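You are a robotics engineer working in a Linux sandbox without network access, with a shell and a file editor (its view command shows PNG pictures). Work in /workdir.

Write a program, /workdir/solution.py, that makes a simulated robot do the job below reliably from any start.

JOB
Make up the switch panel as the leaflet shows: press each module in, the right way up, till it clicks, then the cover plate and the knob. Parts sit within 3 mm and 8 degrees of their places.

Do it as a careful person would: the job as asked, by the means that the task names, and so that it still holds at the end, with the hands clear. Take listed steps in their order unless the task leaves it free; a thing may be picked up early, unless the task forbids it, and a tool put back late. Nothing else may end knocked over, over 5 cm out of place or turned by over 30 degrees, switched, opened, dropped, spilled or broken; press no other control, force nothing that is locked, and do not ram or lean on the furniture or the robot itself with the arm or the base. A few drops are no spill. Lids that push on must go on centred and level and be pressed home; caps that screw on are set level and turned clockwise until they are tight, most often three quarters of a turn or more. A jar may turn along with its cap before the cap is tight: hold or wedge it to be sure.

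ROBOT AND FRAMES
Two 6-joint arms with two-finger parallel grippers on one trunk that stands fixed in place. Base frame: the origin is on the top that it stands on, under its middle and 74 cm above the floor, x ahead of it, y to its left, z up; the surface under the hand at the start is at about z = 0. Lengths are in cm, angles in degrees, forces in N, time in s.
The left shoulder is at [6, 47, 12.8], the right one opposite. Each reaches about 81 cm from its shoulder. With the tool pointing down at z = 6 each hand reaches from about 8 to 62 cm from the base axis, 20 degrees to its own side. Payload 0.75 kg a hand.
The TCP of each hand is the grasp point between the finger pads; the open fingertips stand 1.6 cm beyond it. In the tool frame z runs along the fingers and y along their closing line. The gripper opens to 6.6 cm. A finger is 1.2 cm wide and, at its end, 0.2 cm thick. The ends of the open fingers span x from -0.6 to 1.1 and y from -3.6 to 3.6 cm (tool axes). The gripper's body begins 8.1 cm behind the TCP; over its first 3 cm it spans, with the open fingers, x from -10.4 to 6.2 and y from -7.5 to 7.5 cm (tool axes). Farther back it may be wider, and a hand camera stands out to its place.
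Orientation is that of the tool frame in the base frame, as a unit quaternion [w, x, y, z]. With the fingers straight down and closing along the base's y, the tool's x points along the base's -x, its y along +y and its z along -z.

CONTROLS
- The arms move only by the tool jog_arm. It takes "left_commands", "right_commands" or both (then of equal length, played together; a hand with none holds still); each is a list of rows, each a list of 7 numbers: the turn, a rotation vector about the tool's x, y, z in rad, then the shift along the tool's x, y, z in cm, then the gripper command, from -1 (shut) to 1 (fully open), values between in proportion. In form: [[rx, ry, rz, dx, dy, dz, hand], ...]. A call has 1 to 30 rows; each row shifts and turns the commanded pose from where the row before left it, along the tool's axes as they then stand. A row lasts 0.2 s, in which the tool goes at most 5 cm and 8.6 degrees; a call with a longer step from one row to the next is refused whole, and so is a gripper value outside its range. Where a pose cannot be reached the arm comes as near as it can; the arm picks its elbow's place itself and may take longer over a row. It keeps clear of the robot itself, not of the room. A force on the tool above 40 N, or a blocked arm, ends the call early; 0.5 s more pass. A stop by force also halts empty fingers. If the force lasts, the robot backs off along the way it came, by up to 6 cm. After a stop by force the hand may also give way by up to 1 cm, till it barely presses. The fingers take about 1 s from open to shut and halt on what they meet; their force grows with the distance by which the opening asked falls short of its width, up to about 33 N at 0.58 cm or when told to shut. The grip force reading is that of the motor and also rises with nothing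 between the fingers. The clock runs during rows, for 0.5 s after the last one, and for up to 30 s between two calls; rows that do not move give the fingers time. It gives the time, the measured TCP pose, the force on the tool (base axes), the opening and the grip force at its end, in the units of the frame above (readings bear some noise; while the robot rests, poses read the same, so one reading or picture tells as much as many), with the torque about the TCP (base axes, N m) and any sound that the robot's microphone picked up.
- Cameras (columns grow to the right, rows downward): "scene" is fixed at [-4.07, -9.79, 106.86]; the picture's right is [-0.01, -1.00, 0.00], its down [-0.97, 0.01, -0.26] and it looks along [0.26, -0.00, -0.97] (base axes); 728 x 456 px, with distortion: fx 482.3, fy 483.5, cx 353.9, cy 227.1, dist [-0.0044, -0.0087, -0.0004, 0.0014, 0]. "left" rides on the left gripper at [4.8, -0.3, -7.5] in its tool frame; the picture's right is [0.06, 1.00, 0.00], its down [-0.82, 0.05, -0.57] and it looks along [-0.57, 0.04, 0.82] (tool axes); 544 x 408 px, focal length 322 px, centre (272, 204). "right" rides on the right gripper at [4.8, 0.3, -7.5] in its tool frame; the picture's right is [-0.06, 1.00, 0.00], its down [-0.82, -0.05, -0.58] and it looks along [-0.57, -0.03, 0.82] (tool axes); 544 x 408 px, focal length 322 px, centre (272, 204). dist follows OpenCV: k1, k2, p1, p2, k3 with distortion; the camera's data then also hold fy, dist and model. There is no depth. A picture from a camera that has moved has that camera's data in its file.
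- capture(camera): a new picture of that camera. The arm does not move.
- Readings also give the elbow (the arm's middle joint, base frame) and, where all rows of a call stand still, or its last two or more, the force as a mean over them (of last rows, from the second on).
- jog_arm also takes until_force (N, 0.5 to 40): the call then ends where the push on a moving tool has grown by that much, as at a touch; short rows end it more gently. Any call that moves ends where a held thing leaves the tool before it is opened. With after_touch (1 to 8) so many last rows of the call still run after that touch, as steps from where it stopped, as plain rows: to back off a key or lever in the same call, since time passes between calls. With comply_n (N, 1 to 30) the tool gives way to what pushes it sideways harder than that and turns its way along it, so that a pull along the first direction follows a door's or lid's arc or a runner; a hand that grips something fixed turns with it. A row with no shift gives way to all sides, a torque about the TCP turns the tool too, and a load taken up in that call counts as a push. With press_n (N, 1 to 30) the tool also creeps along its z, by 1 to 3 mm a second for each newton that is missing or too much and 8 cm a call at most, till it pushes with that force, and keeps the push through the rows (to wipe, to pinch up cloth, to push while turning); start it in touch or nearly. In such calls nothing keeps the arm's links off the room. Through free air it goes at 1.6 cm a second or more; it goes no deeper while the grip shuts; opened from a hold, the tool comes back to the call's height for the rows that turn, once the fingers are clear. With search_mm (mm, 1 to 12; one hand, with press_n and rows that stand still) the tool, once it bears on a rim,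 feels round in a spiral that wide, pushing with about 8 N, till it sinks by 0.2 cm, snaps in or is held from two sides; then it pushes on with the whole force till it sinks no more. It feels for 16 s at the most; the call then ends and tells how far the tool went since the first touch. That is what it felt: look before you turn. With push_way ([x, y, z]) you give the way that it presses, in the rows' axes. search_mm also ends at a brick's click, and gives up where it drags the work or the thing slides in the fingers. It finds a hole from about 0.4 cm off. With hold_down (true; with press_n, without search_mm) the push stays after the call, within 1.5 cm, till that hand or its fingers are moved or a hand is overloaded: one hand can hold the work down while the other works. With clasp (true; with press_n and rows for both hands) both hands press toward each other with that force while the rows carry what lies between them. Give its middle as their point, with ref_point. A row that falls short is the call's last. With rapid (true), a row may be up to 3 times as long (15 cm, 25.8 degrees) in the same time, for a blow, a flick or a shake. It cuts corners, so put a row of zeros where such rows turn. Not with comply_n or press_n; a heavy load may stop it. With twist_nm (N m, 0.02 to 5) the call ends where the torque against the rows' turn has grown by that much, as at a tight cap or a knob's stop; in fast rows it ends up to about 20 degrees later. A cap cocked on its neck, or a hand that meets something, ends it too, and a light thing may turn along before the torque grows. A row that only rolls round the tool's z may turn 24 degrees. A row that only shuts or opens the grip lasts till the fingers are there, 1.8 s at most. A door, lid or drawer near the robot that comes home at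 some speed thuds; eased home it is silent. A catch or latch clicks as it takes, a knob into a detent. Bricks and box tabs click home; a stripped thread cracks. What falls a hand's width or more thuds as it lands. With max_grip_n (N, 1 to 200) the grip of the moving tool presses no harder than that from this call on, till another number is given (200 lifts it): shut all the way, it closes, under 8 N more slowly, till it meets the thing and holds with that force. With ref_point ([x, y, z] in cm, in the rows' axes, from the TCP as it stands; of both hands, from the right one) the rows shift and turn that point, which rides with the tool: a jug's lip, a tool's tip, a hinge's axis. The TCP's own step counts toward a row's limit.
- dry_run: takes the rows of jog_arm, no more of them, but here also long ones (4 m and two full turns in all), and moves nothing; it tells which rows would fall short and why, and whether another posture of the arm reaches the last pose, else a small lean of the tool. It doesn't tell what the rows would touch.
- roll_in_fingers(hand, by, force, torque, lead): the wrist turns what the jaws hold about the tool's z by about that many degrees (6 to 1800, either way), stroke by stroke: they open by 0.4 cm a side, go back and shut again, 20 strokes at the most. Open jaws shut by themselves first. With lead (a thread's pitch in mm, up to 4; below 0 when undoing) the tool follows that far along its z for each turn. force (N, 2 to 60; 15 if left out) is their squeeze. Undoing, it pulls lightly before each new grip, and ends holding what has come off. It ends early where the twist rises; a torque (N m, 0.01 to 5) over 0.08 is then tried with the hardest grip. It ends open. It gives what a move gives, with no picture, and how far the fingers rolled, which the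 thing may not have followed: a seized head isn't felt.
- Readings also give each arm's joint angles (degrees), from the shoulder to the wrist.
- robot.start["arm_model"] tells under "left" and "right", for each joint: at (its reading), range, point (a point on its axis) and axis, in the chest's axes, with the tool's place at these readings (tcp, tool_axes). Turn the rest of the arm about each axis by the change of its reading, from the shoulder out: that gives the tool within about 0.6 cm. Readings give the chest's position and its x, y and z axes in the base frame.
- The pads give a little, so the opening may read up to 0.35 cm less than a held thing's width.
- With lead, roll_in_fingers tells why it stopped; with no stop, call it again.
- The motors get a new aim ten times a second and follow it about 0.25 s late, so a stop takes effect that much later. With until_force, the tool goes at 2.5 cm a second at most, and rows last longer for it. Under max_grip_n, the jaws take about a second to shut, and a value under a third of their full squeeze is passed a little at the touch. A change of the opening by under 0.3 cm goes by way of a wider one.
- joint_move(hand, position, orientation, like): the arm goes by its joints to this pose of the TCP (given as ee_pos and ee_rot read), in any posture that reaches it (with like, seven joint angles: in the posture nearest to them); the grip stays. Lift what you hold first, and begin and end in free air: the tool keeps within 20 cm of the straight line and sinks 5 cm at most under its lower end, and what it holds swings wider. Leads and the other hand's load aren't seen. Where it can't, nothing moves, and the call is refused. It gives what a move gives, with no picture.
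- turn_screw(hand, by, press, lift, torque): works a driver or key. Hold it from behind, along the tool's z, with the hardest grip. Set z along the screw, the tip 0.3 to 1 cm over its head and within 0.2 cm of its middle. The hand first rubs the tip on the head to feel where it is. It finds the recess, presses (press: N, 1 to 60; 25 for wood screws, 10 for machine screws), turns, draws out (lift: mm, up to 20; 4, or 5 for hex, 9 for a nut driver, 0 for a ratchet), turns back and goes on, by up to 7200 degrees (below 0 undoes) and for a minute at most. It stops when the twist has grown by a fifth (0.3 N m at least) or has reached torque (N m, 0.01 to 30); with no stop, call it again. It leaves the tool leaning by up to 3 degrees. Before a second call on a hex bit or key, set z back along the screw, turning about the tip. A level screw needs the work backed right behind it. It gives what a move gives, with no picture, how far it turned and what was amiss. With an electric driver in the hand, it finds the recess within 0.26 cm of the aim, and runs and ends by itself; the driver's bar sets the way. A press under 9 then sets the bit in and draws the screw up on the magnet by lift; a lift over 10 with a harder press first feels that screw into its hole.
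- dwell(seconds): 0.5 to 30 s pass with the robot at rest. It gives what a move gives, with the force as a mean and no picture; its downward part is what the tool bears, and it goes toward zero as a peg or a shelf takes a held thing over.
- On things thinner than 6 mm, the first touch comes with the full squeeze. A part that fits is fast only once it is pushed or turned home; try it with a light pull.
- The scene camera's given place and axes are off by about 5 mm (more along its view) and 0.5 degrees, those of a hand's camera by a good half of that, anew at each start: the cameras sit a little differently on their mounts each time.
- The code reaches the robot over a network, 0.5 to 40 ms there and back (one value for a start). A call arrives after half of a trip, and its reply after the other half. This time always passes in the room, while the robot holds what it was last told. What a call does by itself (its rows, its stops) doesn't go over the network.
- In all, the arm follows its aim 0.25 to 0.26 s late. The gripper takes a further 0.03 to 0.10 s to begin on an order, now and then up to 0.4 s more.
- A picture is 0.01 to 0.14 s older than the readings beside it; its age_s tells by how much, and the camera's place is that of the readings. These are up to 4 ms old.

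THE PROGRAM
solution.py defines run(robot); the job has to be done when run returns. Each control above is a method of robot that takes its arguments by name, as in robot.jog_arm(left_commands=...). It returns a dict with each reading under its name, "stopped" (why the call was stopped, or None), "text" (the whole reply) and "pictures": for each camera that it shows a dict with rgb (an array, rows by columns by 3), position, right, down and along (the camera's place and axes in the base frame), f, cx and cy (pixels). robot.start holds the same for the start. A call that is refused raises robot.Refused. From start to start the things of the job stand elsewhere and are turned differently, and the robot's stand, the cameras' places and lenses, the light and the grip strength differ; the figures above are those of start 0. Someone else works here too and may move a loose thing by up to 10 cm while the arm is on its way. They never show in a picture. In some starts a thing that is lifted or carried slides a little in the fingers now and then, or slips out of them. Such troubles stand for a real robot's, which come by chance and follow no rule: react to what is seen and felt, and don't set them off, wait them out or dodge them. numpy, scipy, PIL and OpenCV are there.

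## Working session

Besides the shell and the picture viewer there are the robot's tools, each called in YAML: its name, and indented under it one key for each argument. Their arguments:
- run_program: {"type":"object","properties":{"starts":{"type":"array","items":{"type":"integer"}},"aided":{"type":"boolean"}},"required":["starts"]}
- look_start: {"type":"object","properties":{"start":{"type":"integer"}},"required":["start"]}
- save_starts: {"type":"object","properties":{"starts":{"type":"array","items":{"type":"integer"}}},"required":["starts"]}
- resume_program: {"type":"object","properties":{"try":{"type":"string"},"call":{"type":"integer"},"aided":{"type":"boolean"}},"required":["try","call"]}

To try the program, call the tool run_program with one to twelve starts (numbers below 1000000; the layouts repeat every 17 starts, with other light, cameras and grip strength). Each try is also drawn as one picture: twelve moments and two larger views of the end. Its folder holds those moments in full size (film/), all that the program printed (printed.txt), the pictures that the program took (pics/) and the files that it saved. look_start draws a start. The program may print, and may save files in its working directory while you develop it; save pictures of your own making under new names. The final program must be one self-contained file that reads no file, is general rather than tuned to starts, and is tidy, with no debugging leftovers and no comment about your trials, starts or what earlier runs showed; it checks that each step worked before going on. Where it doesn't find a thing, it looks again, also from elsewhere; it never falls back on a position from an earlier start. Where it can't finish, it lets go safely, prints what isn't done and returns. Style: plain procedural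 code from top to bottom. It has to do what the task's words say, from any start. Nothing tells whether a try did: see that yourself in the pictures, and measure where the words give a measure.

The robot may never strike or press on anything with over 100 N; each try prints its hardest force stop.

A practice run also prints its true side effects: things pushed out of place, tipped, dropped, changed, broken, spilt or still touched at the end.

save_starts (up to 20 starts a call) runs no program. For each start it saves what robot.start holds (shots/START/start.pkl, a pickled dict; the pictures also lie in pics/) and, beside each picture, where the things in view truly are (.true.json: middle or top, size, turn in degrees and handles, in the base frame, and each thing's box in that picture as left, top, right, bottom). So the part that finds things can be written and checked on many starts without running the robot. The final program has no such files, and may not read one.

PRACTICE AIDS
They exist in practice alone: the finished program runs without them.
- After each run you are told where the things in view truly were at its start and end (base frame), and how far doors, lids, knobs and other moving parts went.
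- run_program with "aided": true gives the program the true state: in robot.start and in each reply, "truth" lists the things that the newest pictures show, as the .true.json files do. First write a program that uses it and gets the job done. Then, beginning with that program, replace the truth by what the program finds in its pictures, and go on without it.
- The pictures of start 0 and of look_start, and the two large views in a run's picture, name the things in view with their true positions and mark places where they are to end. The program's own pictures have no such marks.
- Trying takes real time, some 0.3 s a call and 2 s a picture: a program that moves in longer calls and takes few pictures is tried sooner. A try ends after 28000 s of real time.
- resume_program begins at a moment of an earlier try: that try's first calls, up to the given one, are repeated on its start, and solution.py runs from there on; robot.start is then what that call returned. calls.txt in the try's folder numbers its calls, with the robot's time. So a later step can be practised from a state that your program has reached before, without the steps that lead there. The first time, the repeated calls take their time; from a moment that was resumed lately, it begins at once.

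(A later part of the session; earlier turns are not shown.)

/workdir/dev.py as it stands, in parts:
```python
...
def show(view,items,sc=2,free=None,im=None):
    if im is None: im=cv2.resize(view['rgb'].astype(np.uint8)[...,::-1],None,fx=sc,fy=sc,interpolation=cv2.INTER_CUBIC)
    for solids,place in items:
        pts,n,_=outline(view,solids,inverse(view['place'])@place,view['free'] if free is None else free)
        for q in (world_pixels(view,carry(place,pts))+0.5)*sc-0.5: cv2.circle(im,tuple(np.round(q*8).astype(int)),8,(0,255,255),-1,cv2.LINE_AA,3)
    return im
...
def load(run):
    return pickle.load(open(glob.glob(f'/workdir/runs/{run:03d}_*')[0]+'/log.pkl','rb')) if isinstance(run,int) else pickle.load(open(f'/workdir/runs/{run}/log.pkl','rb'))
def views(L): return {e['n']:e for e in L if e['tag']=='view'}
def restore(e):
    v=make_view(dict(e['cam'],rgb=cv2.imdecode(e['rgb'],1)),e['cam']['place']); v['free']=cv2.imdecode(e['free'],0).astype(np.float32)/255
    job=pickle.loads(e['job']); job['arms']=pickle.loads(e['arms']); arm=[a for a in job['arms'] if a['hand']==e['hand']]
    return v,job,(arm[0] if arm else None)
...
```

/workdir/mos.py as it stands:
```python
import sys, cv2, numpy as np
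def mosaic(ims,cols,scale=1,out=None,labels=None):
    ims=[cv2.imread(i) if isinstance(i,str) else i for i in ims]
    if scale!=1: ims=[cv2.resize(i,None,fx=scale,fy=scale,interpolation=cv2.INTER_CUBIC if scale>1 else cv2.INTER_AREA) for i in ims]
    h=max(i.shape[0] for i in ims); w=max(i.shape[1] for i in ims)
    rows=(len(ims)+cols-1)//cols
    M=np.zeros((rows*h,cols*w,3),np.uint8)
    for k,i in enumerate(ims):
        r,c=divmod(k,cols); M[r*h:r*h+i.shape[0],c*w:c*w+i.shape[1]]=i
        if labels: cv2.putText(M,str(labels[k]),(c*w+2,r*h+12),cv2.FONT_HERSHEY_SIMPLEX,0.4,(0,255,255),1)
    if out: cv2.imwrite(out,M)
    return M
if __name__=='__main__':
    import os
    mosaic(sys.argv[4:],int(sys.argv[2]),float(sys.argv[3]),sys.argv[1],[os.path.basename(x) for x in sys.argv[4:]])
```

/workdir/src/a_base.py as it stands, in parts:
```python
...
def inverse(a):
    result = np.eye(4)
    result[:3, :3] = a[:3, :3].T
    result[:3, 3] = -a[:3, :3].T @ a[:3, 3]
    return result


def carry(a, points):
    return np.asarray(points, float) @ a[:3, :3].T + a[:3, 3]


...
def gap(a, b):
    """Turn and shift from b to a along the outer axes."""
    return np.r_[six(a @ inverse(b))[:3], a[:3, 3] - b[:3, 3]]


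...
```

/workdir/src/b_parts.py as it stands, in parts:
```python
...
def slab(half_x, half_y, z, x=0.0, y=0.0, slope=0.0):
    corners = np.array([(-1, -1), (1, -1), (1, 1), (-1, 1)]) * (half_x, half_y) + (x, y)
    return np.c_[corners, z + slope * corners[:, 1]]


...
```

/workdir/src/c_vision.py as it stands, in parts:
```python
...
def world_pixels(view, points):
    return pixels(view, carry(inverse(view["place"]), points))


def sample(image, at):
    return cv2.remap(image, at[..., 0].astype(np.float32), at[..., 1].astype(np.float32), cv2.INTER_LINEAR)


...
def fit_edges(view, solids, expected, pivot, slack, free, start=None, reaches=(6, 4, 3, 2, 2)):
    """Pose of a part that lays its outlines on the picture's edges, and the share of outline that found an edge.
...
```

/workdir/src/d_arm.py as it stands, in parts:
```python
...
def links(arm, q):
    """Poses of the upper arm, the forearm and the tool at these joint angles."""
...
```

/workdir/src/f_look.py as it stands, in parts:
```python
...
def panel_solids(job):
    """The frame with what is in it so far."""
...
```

```bash
cd /workdir && cut -c1-190 runs/012_start3/trace.txt | grep -v -E " (held|panel) " | head -60
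```

```text
 580  946.1 STEP cover
 582  947.2 cover seen 1.00 [-0.01  0.01  0.44  0.1   0.3  -0.27]
 584  949.2 near 1.00 [-0.2   0.08  0.06  0.03  0.07  0.02] [ -0.23  -0.11 -99.86  35.42 -25.66   1.35]
 586  952.6 width 2.57 2.70 [-0.04 -0.05  0.15  0.   -0.06  0.04]
 589  958.6 miss [-1.91 -0.13 -0.69 -0.22 -0.21  4.49]
 591  961.0 miss [ 0.44 -0.46  0.13 -0.01 -0.02  0.06]
 591  961.0 tip in cover [ 0.24 -0.    0.39]
 593  963.5 lowered [-0.    1.07  0.13 -0.19 -0.05  0.79] [-2.4, -2.2, 0.9]
 595  965.3 lowered [-0.1   1.06  0.25 -0.24 -0.04  0.77] [-1.2, -0.7, 2.1]
 600  972.0 overview 0.85 0.94 [-0.05  3.73  0.07  0.05 -0.02  0.47]
 604  978.9 press 4 [0.05 0.16 0.24] [-0.8, -1.3, 5.4]
 605  980.8 press 8 [0.06 0.18 0.01] [1.0, 1.2, 8.9]
 606  982.8 press 14 [0.06 0.23 0.01] [-0.4, -0.6, 15.2]
 607  984.7 press 20 [0.06 0.27 0.01] [-2.3, -5.0, 21.7]
 608  986.6 extra {'heard': 'pop, snap'}
 608  986.6 press 26 [ 0.1   0.45 -0.43] [-3.2, -7.0, 28.5]
 613  993.0 overview 0.69 0.94 [ 0.64 -0.14  0.05  0.02 -0.06 -0.17]
 617 1003.3 extra {'heard': 'snap'}
 618 1004.1 STOPPED jog_arm stopped in row 2 (right hand): the force on the tool passed its limit at 48 N (the readings are from after the stop); the commanded pose is now the measured one
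 618 1004.1 extra {'stopped': 'stopped in row 2 (right hand): the force on the tool passed its limit at 48 N (the readings are from after the stop); the commanded pose is now the measured on
 619 1006.0 extra {'stops so far': '1, the hardest at 48 N'}
 619 1006.0 press 4 [-16.2  -38.81  -5.72] [-1.0, -0.9, 1.4]
 620 1008.0 extra {'stops so far': '1, the hardest at 48 N'}
 620 1008.0 press 8 [-16.21 -38.82  -5.74] [-0.7, -5.0, 10.3]
 621 1009.9 extra {'stops so far': '1, the hardest at 48 N'}
 621 1009.9 press 14 [-16.21 -38.82  -5.74] [-1.1, -6.9, 12.5]
 622 1011.8 extra {'stops so far': '1, the hardest at 48 N'}
 622 1011.8 press 20 [-16.22 -38.82  -5.74] [-1.4, -7.8, 16.6]
 623 1013.0 STOPPED jog_arm stopped in row 3 (right hand): the force on the tool passed its limit at 40 N (the readings are from after the stop); the commanded pose is now the measured one
 623 1013.0 extra {'stopped': 'stopped in row 3 (right hand): the force on the tool passed its limit at 40 N (the readings are from after the stop); the commanded pose is now the measured on
 623 1013.0 press 26 [-16.21 -38.82  -5.74] [-0.5, -1.8, 3.9]
 624 1014.9 extra {'stops so far': '2, the hardest at 48 N'}
 625 1015.6 extra {'stops so far': '2, the hardest at 48 N'}
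 626 1018.1 extra {'stops so far': '2, the hardest at 48 N'}
 627 1021.5 extra {'stops so far': '2, the hardest at 48 N'}
 628 1021.5 overview 0.78 0.94 [-0.21  0.55 -0.09  0.04  0.01 -0.24]
 629 1025.8 extra {'stops so far': '2, the hardest at 48 N'}
 630 1027.9 extra {'stops so far': '2, the hardest at 48 N'}
 631 1029.8 extra {'stops so far': '2, the hardest at 48 N'}
 632 1031.8 extra {'stops so far': '2, the hardest at 48 N'}
 633 1033.7 extra {'stops so far': '2, the hardest at 48 N'}
 633 1033.7 press 4 [0.18 0.28 0.44] [-1.1, -2.4, 7.7]
 634 1035.6 extra {'stops so far': '2, the hardest at 48 N'}
 634 1035.6 press 8 [0.19 0.3  0.43] [-0.1, -0.5, 10.5]
 635 1037.6 extra {'stops so far': '2, the hardest at 48 N'}
 635 1037.6 press 14 [0.19 0.3  0.44] [-2.6, -3.2, 15.0]
 636 1039.5 extra {'stops so far': '2, the hardest at 48 N'}
 636 1039.5 press 20 [0.19 0.3  0.44] [-3.8, -7.9, 21.5]
 637 1041.4 extra {'stops so far': '2, the hardest at 48 N'}
 637 1041.4 press 26 [0.19 0.31 0.43] [-5.3, -11.5, 27.3]
 637 1041.4 Traceback (most recent call last):
  File "solution.py", line 1489, in run
    try: _run(_Robot(robot))
         ~~~~^^^^^^^^^^^^^^^
  File "solution.py", line 1445, in run
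    if not do_step(job, step):
           ~~~~~~~^^^^^^^^^^^
  File "solution.py", line 1528, in do_step
    travel(job,arm,raised(tool,13.5)); press(arm,carry(place,spot),(4,8,14,20,26,32)); goal,place=overview(job,arm,target)
                                       ~~~~~^^^^^^^^^^^^^^^^^^^^^^^^^^^^^^^^^^^^^^^^^
```

```bash
cd /workdir && cat > t21.py <<'E'
exec(open('dev.py').read())
L=load('012_start3'); V=views(L)
a={'side':1}
for e in L:
    if e['tag']=='move' and 600<e['n']<620: print(e['n'],len(e['path']),e['ok'],e['known'],'q0',e['q0'],'goal',e['path'][-1],'q',e['q'],links(a,e['q'])[2][:3,3])
ims=[cv2.imdecode(V[n]['rgb'],1)[...,::-1] for n in (595,600,613,628)]
mosaic(ims,2,1.5,'v/a.png')
E
python3 t21.py; sed -n '606,622p' runs/012_start3/calls.txt
```

```text
601 4 True True q0 [ 62.11  25.51  60.24   5.19  87.51 -26.51] goal [ 65.56  38.61  49.74   4.88  85.21 -23.22] q [ 65.32  38.04  50.43   4.98  84.96 -23.54] [27.6   4.14 13.74]
602 3 True True q0 [ 65.32  38.04  50.43   4.98  84.96 -23.54] goal [ 65.37  39.17  52.43   5.01  81.84 -23.73] q [ 65.38  38.71  52.71   4.99  81.64 -23.74] [27.7   4.49 11.93]
603 6 True True q0 [ 65.38  38.71  52.71   4.99  81.64 -23.74] goal [ 65.37  39.76  56.91   5.1   76.77 -24.15] q [ 65.39  39.89  56.19   5.09  77.38 -24.3 ] [27.73  4.6   9.  ]
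609 6 True True q0 [ 65.35  39.14  60.29   5.55  71.7  -24.6 ] goal [ 65.35  37.96  53.76   5.36  79.39 -23.89] q [ 65.39  39.05  56.02   5.15  77.26 -24.27] [27.78  4.75  9.92]
611 7 True True q0 [ 65.36  38.95  56.18   5.22  77.05 -24.32] goal [ 65.35  38.54  50.02   5.11  83.61 -23.78] q [ 65.35  38.48  50.18   5.26  83.56 -23.59] [27.73  4.71 13.52]
612 4 True True q0 [ 65.35  38.48  50.18   5.26  83.56 -23.59] goal [ 61.91  24.09  63.39   5.64  84.97 -27.14] q [ 61.73  23.79  63.65   5.71  84.65 -27.18] [28.08 -1.75 19.46]
614 4 True True q0 [ 61.73  23.79  63.65   5.71  84.65 -27.18] goal [ 65.56  38.61  49.74   4.88  85.21 -23.22] q [ 65.28  38.45  50.13   5.08  85.07 -23.74] [27.63  4.2  13.51]
615 8 True True q0 [ 65.28  38.45  50.13   5.08  85.07 -23.74] goal [ 68.56  62.42  11.07   4.65  99.87 -19.33] q [ 68.44  60.53  14.6    4.61  97.89 -19.52] [26.75  9.83 10.24]
616 7 True True q0 [ 68.44  60.53  14.6    4.61  97.89 -19.52] goal [ 68.56  64.95  11.07   4.63  97.34 -19.52] q [ 68.48  64.64  11.31   4.74  97.13 -19.43] [26.92 10.51  7.72]
606 982.8 s jog_arm
607 984.7 s jog_arm
608 986.6 s jog_arm
609 988.5 s jog_arm
610 989.3 s joint_move
611 991.4 s jog_arm
612 993.0 s jog_arm
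613 993.0 s capture
614 994.6 s jog_arm
615 997.0 s jog_arm
616 999.1 s jog_arm
617 1003.3 s jog_arm
618 1004.1 s jog_arm
619 1006.0 s jog_arm
620 1008.0 s jog_arm
621 1009.9 s jog_arm
622 1011.8 s jog_arm
```

View /workdir/v/a.png

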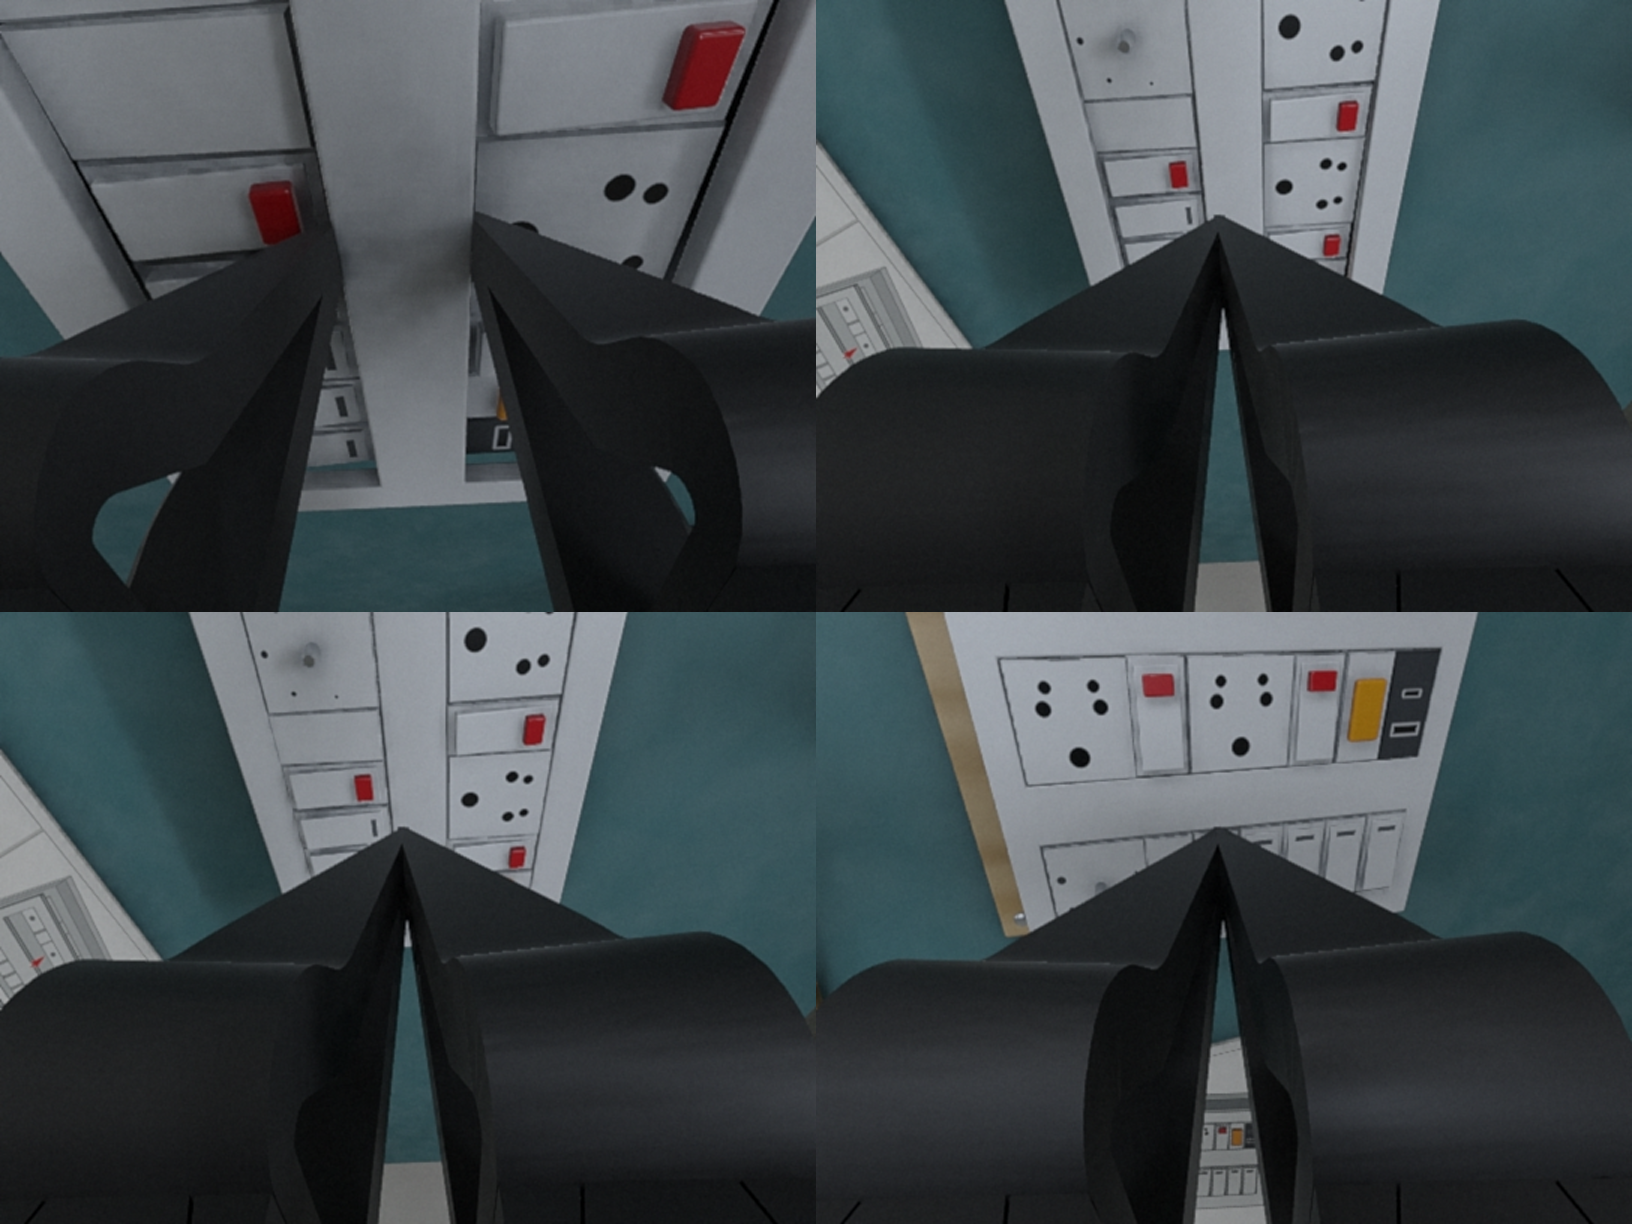

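```bash
cd /workdir && cat > t21.py <<'E'
exec(open('dev.py').read())
for run,ns in (('012_start3',(589,591,593,595,600,613,628)),('011_start3',(604,606,630,632))):
  L=load(run); V=views(L)
  for n in ns:
    T=V[n]['truth'] or []
    print(n,[(t['name'][:6],t['centre'],t.get('yaw'),t['foot_top_z']) for t in T if t['name'][:5] in('white','fan r')])
print([t for t in T if t['name'][:5]=='white'])
print(sorted((t['centre'],t['name'][:5],t['yaw']) for t in views(load('012_start3'))[613]['truth'] if 'module' in t['name']))
E
python3 t21.py
```

```text
589 [('fan re', [31.1, -1.7, 5.1], -90.0, [3.0, 7.2]), ('white ', [27.4, 4.5, 12.1], -90.0, [11.7, 12.5])]
591 [('fan re', [31.1, -1.7, 5.1], -90.0, [3.0, 7.2]), ('white ', [27.6, 4.7, 7.8], -90.0, [7.0, 8.5])]
593 [('fan re', [31.1, -1.7, 5.1], -90.0, [3.0, 7.2]), ('white ', [27.5, 4.6, 6.5], -90.0, [5.6, 7.4])]
595 [('fan re', [31.1, -1.7, 5.1], -90.0, [3.0, 7.2]), ('white ', [27.5, 4.6, 6.5], -90.0, [5.6, 7.3])]
600 [('fan re', [31.1, -1.7, 5.1], -90.0, [3.0, 7.2]), ('white ', [27.5, 4.6, 6.3], -90.0, [5.2, 7.4])]
613 [('fan re', [31.2, -1.7, 5.1], -90.0, [3.0, 7.2]), ('white ', [27.5, 5.0, 5.6], -90.0, [5.2, 6.0])]
628 [('fan re', [31.2, -1.7, 5.1], -90.0, [3.0, 7.2]), ('white ', [27.5, 5.0, 5.6], -90.0, [5.2, 6.0])]
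604 [('fan re', [31.1, -1.7, 5.1], -90.0, [3.0, 7.2]), ('white ', [27.6, 4.1, 7.6], -90.0, [6.7, 8.5])]
606 [('fan re', [31.1, -1.7, 5.1], -90.0, [3.0, 7.2]), ('white ', [27.5, 4.1, 6.4], -90.0, [5.4, 7.4])]
630 [('fan re', [31.1, -1.7, 5.1], -90.0, [3.0, 7.2]), ('white ', [27.6, 4.2, 7.7], -90.0, [6.6, 8.8])]
632 [('fan re', [31.2, -1.7, 5.1], -90.0, [3.0, 7.2]), ('white ', [27.5, 4.2, 6.4], -90.0, [5.5, 7.3])]
[{'name': 'white cover plate', 'centre': [27.5, 4.2, 6.4], 'size': [20.8, 15.6, 0.8], 'yaw': -90.0, 'tilt': 3, 'foot_top_z': [5.5, 7.3]}]
[([23.9, -1.7, 4.5], 'socke', -90.0), ([23.9, 1.6, 4.8], 'red-l', -90.0), ([23.9, 5.0, 4.5], 'socke', -90.0), ([23.9, 8.4, 4.8], 'red-l', -90.0), ([23.9, 10.6, 4.8], 'amber', -90.0), ([23.9, 12.9, 4.5], 'black', -90.0), ([31.2, -1.7, 5.1], 'fan r', -90.0), ([31.2, 1.6, 4.6], 'blank', 90.0), ([31.2, 3.9, 4.8], 'red-l', -90.0), ([31.2, 6.1, 4.8], 'plain', -90.0), ([31.2, 8.4, 4.8], 'plain', -90.0), ([31.2, 10.6, 4.7], 'plain', -90.0), ([31.2, 12.9, 4.8], 'plain', -90.0)]
```

```bash
cd /workdir && grep -h "extra" runs/011*/trace.txt | cut -d' ' -f1- | sed 's/.*extra//' | sort | uniq -c; cat > t21.py <<'E'
exec(open('dev.py').read())
L=load('012_start3'); V=views(L)
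def edges(v,p,pts,t):
    px=world_pixels(v,carry(p,pts)); ok=sample(v['free'],px)>0.99; g=sample(v['rgb'],px).mean(2)
    prof=(g*ok).sum(0)/np.maximum(ok.sum(0),1); full=ok.sum(0)>0
    d=np.gradient(cv2.GaussianBlur(prof[None],(0,0),2)[0]); a=abs(d)
    return [(float(round(t[i],2)),float(round(d[i],1))) for i in range(6,len(t)-6) if a[i]==a[i-5:i+6].max() and a[i]>0.6 and full[i-6:i+7].all()]
for n in (613,628):
    v,job,arm=restore(V[n]); S=panel_solids(job)[1:]
    marks=[s for s in S if s[1] in('mark','red','dark','rim')]
    for name,sol in (('all',S),('marks',[(slab(12,12,0.85),'white')]+marks)):
        p,sh=fit_edges(v,sol,job['frame'],job['frame'],(1,1,3,1,1,.5),v['free'],reaches=(6,4,3,2,2)); print(n,name,sh,gap(p,job['frame']))
    print('eye',carry(inverse(p),v['place'][:3,3]))
    t=np.arange(-8.5,8.5,0.01)
    for xs in (np.linspace(4.7,5.2,8),np.linspace(-1.9,-1.5,8)):
        X,Y=np.meshgrid(xs,t,indexing='ij'); print(' y',edges(v,p,np.dstack([X,Y,0*X+0.8]),t))
    t=np.arange(-11,11,0.01)
    Y,X=np.meshgrid(np.linspace(-2.2,-1.8,6),t,indexing='ij'); print(' x',edges(v,p,np.dstack([X,Y,0*X+0.8]),t))
cv2.imwrite('v/a.png',show(v,[(S,p)],sc=3)[:750,250:1450])
E
python3 t21.py
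```

```text
     25  {'heard': 'snap'}
613 all 0.8480565371024735 [ 0.44 -0.04  0.05  0.06  0.04 -0.03]
613 marks 0.7657657657657657 [ 0.16  0.15  0.18  0.05  0.03 -0.01]
eye [12.43  0.04 20.57]
 y [(-7.78, 7.9), (-6.02, -6.2), (-5.9, 7.2), (-1.47, -8.8), (-1.31, 6.8), (1.26, -6.2), (1.38, 5.2), (2.98, -1.5), (3.1, 1.3), (4.63, -0.8), (4.79, 0.9), (5.86, -5.4), (5.97, 5.3), (7.74, -7.5)]
 y [(-7.77, 6.8), (-6.01, -3.9), (-5.89, 4.7), (-1.49, -5.6), (5.73, -3.6), (6.02, 2.5), (7.76, -6.0)]
 x [(-0.32, -2.6), (0.24, 2.2), (2.13, -3.4), (2.26, 4.4), (3.89, 0.9), (4.02, -3.9), (4.19, 1.7), (4.34, -2.3), (4.44, -3.0), (4.56, 6.0), (6.42, -3.1), (7.02, 2.8)]
628 all 0.8621553884711779 [ 0.25 -2.    0.07  0.1   0.02  0.12]
628 marks 0.7651006711409396 [ 0.32 -0.05  0.19  0.05  0.03 -0.02]
eye [ 5.95 -7.86 21.57]
 y [(-6.04, -7.1), (-5.95, 7.6), (-1.44, -2.9), (-1.34, 3.7), (1.23, -3.6)]
 y [(-6.02, -6.1), (-5.86, 7.4), (-1.44, -4.5), (-1.35, 5.1), (1.24, -4.6), (1.47, 3.2)]
 x [(-10.28, 5.1), (-8.94, -5.8), (-6.91, -0.9), (-6.74, 7.0), (-4.65, -5.1), (-4.43, 6.6), (-2.65, -2.8), (-2.47, 1.9), (-2.32, -4.5), (-2.17, 5.3), (-0.31, -2.5), (0.27, 2.9), (2.19, -5.4), (2.34, 4.9), (2.53, 3.0), (4.26, -2.7), (4.51, -2.8), (4.62, 3.9), (6.46, -3.4), (7.08, 3.0), (8.99, -6.0), (9.09, 6.1), (10.4, -5.9)]
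```

View /workdir/v/a.png

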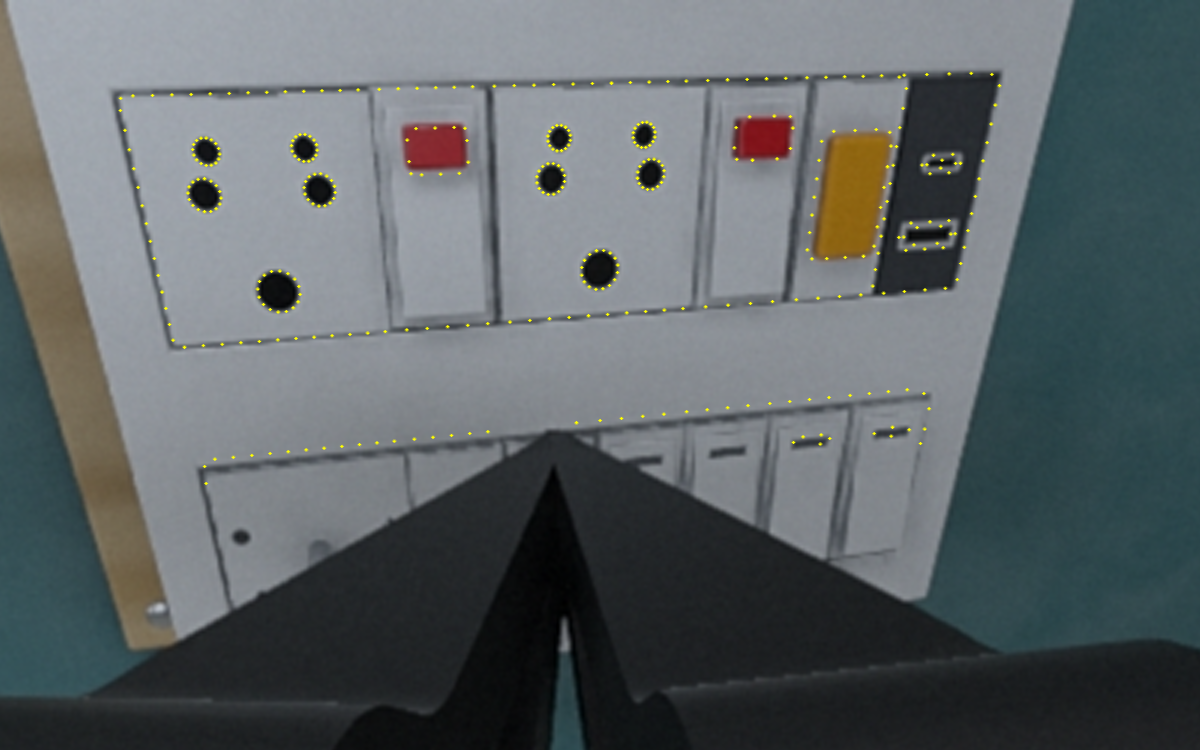

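```bash
cd /workdir && ls && wc -l src/*.py && cat build.sh && cat harness.py && cat src/a_base.py src/b_parts.py
```

```text
__pycache__
build.sh
core1.py
dev.py
exp.py
faces.pkl
fits4.pkl
harness.py
kin0.py
mos.py
p007.pkl
pan.pkl
pics
plot.py
resume.py
runs
shots
solution.py
src
src_old
start0
t1.py
t10.py
t11.py
t12.py
t13.py
t14.py
t15.py
t16.py
t17.py
t18.py
t19.py
t2.py
t20.py
t21.py
t3.py
t4.py
t5.py
t6.py
t7.py
t8.py
t9.py
v
vis0.py
x1.py
   60 src/a_base.py
   87 src/b_parts.py
  396 src/c_vision.py
  182 src/d_arm.py
  145 src/e_room.py
  197 src/f_look.py
  111 src/g_plan.py
  274 src/h_job.py
 1452 total
cd /workdir; cat src/[a-y]_*.py harness.py > solution.py; python3 -m py_compile solution.py; wc -l solution.py


# ---- practice harness
import pickle as _pickle, time as _time, traceback as _tb
np.set_printoptions(precision=2, suppress=True, linewidth=220)
_LOG, _STATE = [], {"t": 0.0, "n": 0}
_KNOWN = ("stopped", "text", "time_s", "pictures", "truth", "chest", "left_", "right_", "left j", "right j")
def extras(reply):
    return {k: v for k, v in reply.items() if not k.startswith(_KNOWN) or k == "stopped" and v}
def trace(*a):
    line = f"{_STATE['n']:4d} {_STATE['t']:6.1f} " + " ".join(f"{x:.2f}" if isinstance(x, float) else str(x) for x in a)
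    open("trace.txt", "a").write(line + "\n")
class _Robot:
    def __init__(self, robot): self._r = robot; self.start = robot.start; self.Refused = robot.Refused
    def __getattr__(self, name):
        def call(**k):
            r = getattr(self._r, name)(**k); _STATE["n"] += 1; _STATE["t"] = r.get("time_s", _STATE["t"]); _STATE["last"] = r
            if r.get("stopped"): trace("STOPPED", name, r["stopped"])
            if name != "capture" and extras(r): trace("extra", extras(r))
            return r
        return call
_look, _follow, _run, _begin, _above = look, follow, run, begin, look_from_above
def _keep(view, **k):
    job = _STATE.get("job")
    _LOG.append(dict(k, tag="view", n=_STATE["n"], truth=_STATE["last"].get("truth"), rgb=cv2.imencode(".png", view["rgb"].astype(np.uint8))[1], free=cv2.imencode(".png", (view["free"] * 255).astype(np.uint8))[1],
        cam={key: view[key] for key in ("f", "fy", "cx", "cy", "dist", "place") if key in view},
        job=job and _pickle.dumps({key: v for key, v in job.items() if key not in ("robot", "arms")}), arms=job and _pickle.dumps([{key: v for key, v in a.items() if key not in ("robot", "reply")} for a in job["arms"]])))
    return view
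def look(arm): return _keep(_look(arm), hand=arm["hand"])
def look_from_above(job, *a, **k): _STATE["job"] = job; return _keep(_above(job, *a, **k), hand=None)
def follow(arm, path, learn=0.0, **k):
    q0, learned, known = arm["q"].copy(), arm["learned"].copy(), arm["aim_known"]; ok = _follow(arm, path, learn, **k); h = arm["hand"]
    _LOG.append(dict(tag="move", n=_STATE["n"], hand=h, q0=q0, q=arm["q"].copy(), aim=arm["aim"].copy(), path=[angles(arm, t) - arm["errors"][:6] for t in path], learn=learn, learned=learned, ok=ok, known=known, k=k, held=bool(arm["held"]), force=arm["reply"][h + "_force"], moment=arm["reply"][h + "_moment"]))
    return ok
def run(robot):
    t = _time.time(); c = _time.process_time()
    try: _run(_Robot(robot))
    except Exception: print(_tb.format_exc()); trace(_tb.format_exc())
    finally:
        _pickle.dump(_LOG, open("log.pkl", "wb")); print(f"wall {_time.time() - t:.0f} cpu {_time.process_time() - c:.0f} sim {_STATE['t']:.0f} calls {_STATE['n']}")
"""Make up the switch panel: press in the thirteen modules, then the cover plate and the knob.

Lengths are in cm and angles in degrees. A pose is a 4 x 4 matrix. The frame of a part has its origin
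under the part's middle, y toward the top of the leaflet and z out of its face.
"""
import itertools

import cv2
import numpy as np
from scipy.optimize import least_squares
from scipy.spatial import ConvexHull
from scipy.spatial.transform import Rotation

# ---------------------------------------------------------------- poses


def pose(turn=(0, 0, 0), shift=(0, 0, 0)):
    """Pose from a rotation vector in degrees and a shift."""
    result = np.eye(4)
    result[:3, :3] = cv2.Rodrigues(np.radians(np.asarray(turn, float)))[0]
    result[:3, 3] = shift
    return result


def moved(x=0.0, y=0.0, z=0.0):
    return pose(shift=(x, y, z))


def turned(x=0.0, y=0.0, z=0.0):
    return pose(turn=(x, y, z))


def inverse(a):
    result = np.eye(4)
    result[:3, :3] = a[:3, :3].T
    result[:3, 3] = -a[:3, :3].T @ a[:3, 3]
    return result


def carry(a, points):
    return np.asarray(points, float) @ a[:3, :3].T + a[:3, 3]


def six(a):
    """Rotation vector in degrees and shift of a pose."""
    return np.r_[Rotation.from_matrix(a[:3, :3]).as_rotvec(degrees=True), a[:3, 3]]


def gap(a, b):
    """Turn and shift from b to a along the outer axes."""
    return np.r_[six(a @ inverse(b))[:3], a[:3, 3] - b[:3, 3]]


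def heading(a):
    return np.degrees(np.arctan2(a[1, 0], a[0, 0]))


def norm(vector):
    return float(np.linalg.norm(vector))


# ---------------------------------------------------------------- the parts, as lists of convex solids

PITCH = 2.25
ROW_Y = 3.65
FRAME_TOP = 5.15
FRAME_HALF = (10.08, 7.475)
BODY_HEIGHT = 2.2
FACE_HEIGHT = 3.05
LEAFLET_ROWS = (("plain", "plain", "plain", "plain", "red", "blank", "regulator"),
                ("charger", "amber", "red", "socket", "red", "socket"))
WIDE = ("socket", "regulator")
SHADE = {"white": 1.0, "grey": 0.7, "knob": 0.55, "rim": 0.75, "amber": 0.6, "red": 0.4, "slot": 0.4,
         "dark": 0.3, "mark": 0.25, None: 0.5}
TINT = {"white": (1, 1, 1), "knob": (0.72, 0.72, 0.72), "rim": (0.9, 0.9, 0.9), "amber": (0.95, 0.62, 0.22),
        "red": (0.8, 0.25, 0.27), "dark": (0.36, 0.36, 0.36), "mark": (0.28, 0.28, 0.28)}


def slab(half_x, half_y, z, x=0.0, y=0.0, slope=0.0):
    corners = np.array([(-1, -1), (1, -1), (1, 1), (-1, 1)]) * (half_x, half_y) + (x, y)
    return np.c_[corners, z + slope * corners[:, 1]]


def disc(radius, z, x=0.0, y=0.0, count=16):
    angles = np.arange(count) * 2 * np.pi / count
    return np.c_[x + radius * np.cos(angles), y + radius * np.sin(angles), np.full(count, z)]


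def half_width(kind):
    return PITCH * (1 if kind in WIDE else 0.5)


def module_solids(kind):
    half, top = half_width(kind), FACE_HEIGHT
    body = np.vstack([slab(half - 0.325, 1.6, 0), slab(half - 0.125, 1.8, 0.25), slab(half - 0.125, 1.8, BODY_HEIGHT)])
    plate = np.vstack([slab(half - 0.09, 2.18, BODY_HEIGHT), slab(half - 0.025, 2.245, BODY_HEIGHT + 0.07),
                       slab(half - 0.025, 2.245, top - 0.07), slab(half - 0.09, 2.18, top)])
    solids = [(body, "dark"), (plate, "dark" if kind == "charger" else "white")]
    if kind in ("plain", "red"):
        solids.append((np.vstack([slab(0.9, 1.95, top), slab(0.9, 1.95, top + 0.27, slope=0.095)]), "white"))
    if kind == "plain":
        solids.append((slab(0.5, 0.12, top + 0.28, y=-1.53, slope=0.095), "mark"))
    if kind == "red":
        solids.append((np.vstack([slab(0.55, 0.38, top + 0.15, y=-1.27), slab(0.55, 0.38, top + 0.5, y=-1.27)]), "red"))
    if kind == "amber":
        solids.append((np.vstack([slab(0.75, 1.3, top), slab(0.68, 1.23, top + 0.4)]), "amber"))
    if kind == "charger":
        for y, half_x, half_y in ((0.97, 0.73, 0.3), (-0.55, 0.48, 0.19)):
            solids += [(slab(half_x, half_y, top, y=y), "rim"), (slab(half_x - 0.12, half_y - 0.11, top, y=y), "mark")]
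    if kind == "socket":
        for x, y, radius in ((0, 1.25, 0.42), (-1.07, -0.62, 0.3), (1.07, -0.62, 0.3), (-0.89, -1.37, 0.24),
                             (0.89, -1.37, 0.24)):
            solids.append((disc(radius, top, x, y), "mark"))
    if kind == "regulator":
        for step, angle in enumerate(np.radians([200, 145, 90, 35, -20])):
            solids.append((disc(0.07 + 0.033 * step, top, 1.8 * np.cos(angle), 1.8 * np.sin(angle), 8), "mark"))
        solids.append((np.vstack([disc(0.3, top), disc(0.3, top + 1.1)]), "knob"))
    return solids


def cover_solids():
    bars = [(10.4, 1.34, 0, 0), (10.4, 0.88, 0, 6.93), (10.4, 0.88, 0, -6.93), (0.62, 7.8, 9.79, 0), (0.62, 7.8, -9.79, 0)]
    return [(np.vstack([slab(a, b, 0, x, y), slab(a, b, 0.8, x, y)]), "white") for a, b, x, y in bars]


def leaflet_slots():
    """Kind and place on the frame's top of each module, in the leaflet's order."""
    slots = []
    for row, y in zip(LEAFLET_ROWS, (ROW_Y, -ROW_Y)):
        x = -4 * PITCH
        for kind in row:
            slots.append({"kind": kind, "x": x + half_width(kind), "y": y})
            x += 2 * half_width(kind)
    return slots


def seat(slot):
    """Pose on the frame of a module that is home in its slot."""
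    return moved(slot["x"], slot["y"], -BODY_HEIGHT)


SOLIDS = {kind: module_solids(kind) for row in LEAFLET_ROWS for kind in row}
SOLIDS["knob"] = [(np.vstack([disc(1.18, 0, count=20), disc(1.18, 1.6, count=20)]), "knob")]
SOLIDS["cover"] = cover_solids()
SOLIDS["frame"] = [(slab(*FRAME_HALF, 0), "grey")] + [
    (slab(half_width(slot["kind"]) - 0.063, 1.868, 0, slot["x"], slot["y"]), "slot") for slot in leaflet_slots()]
```

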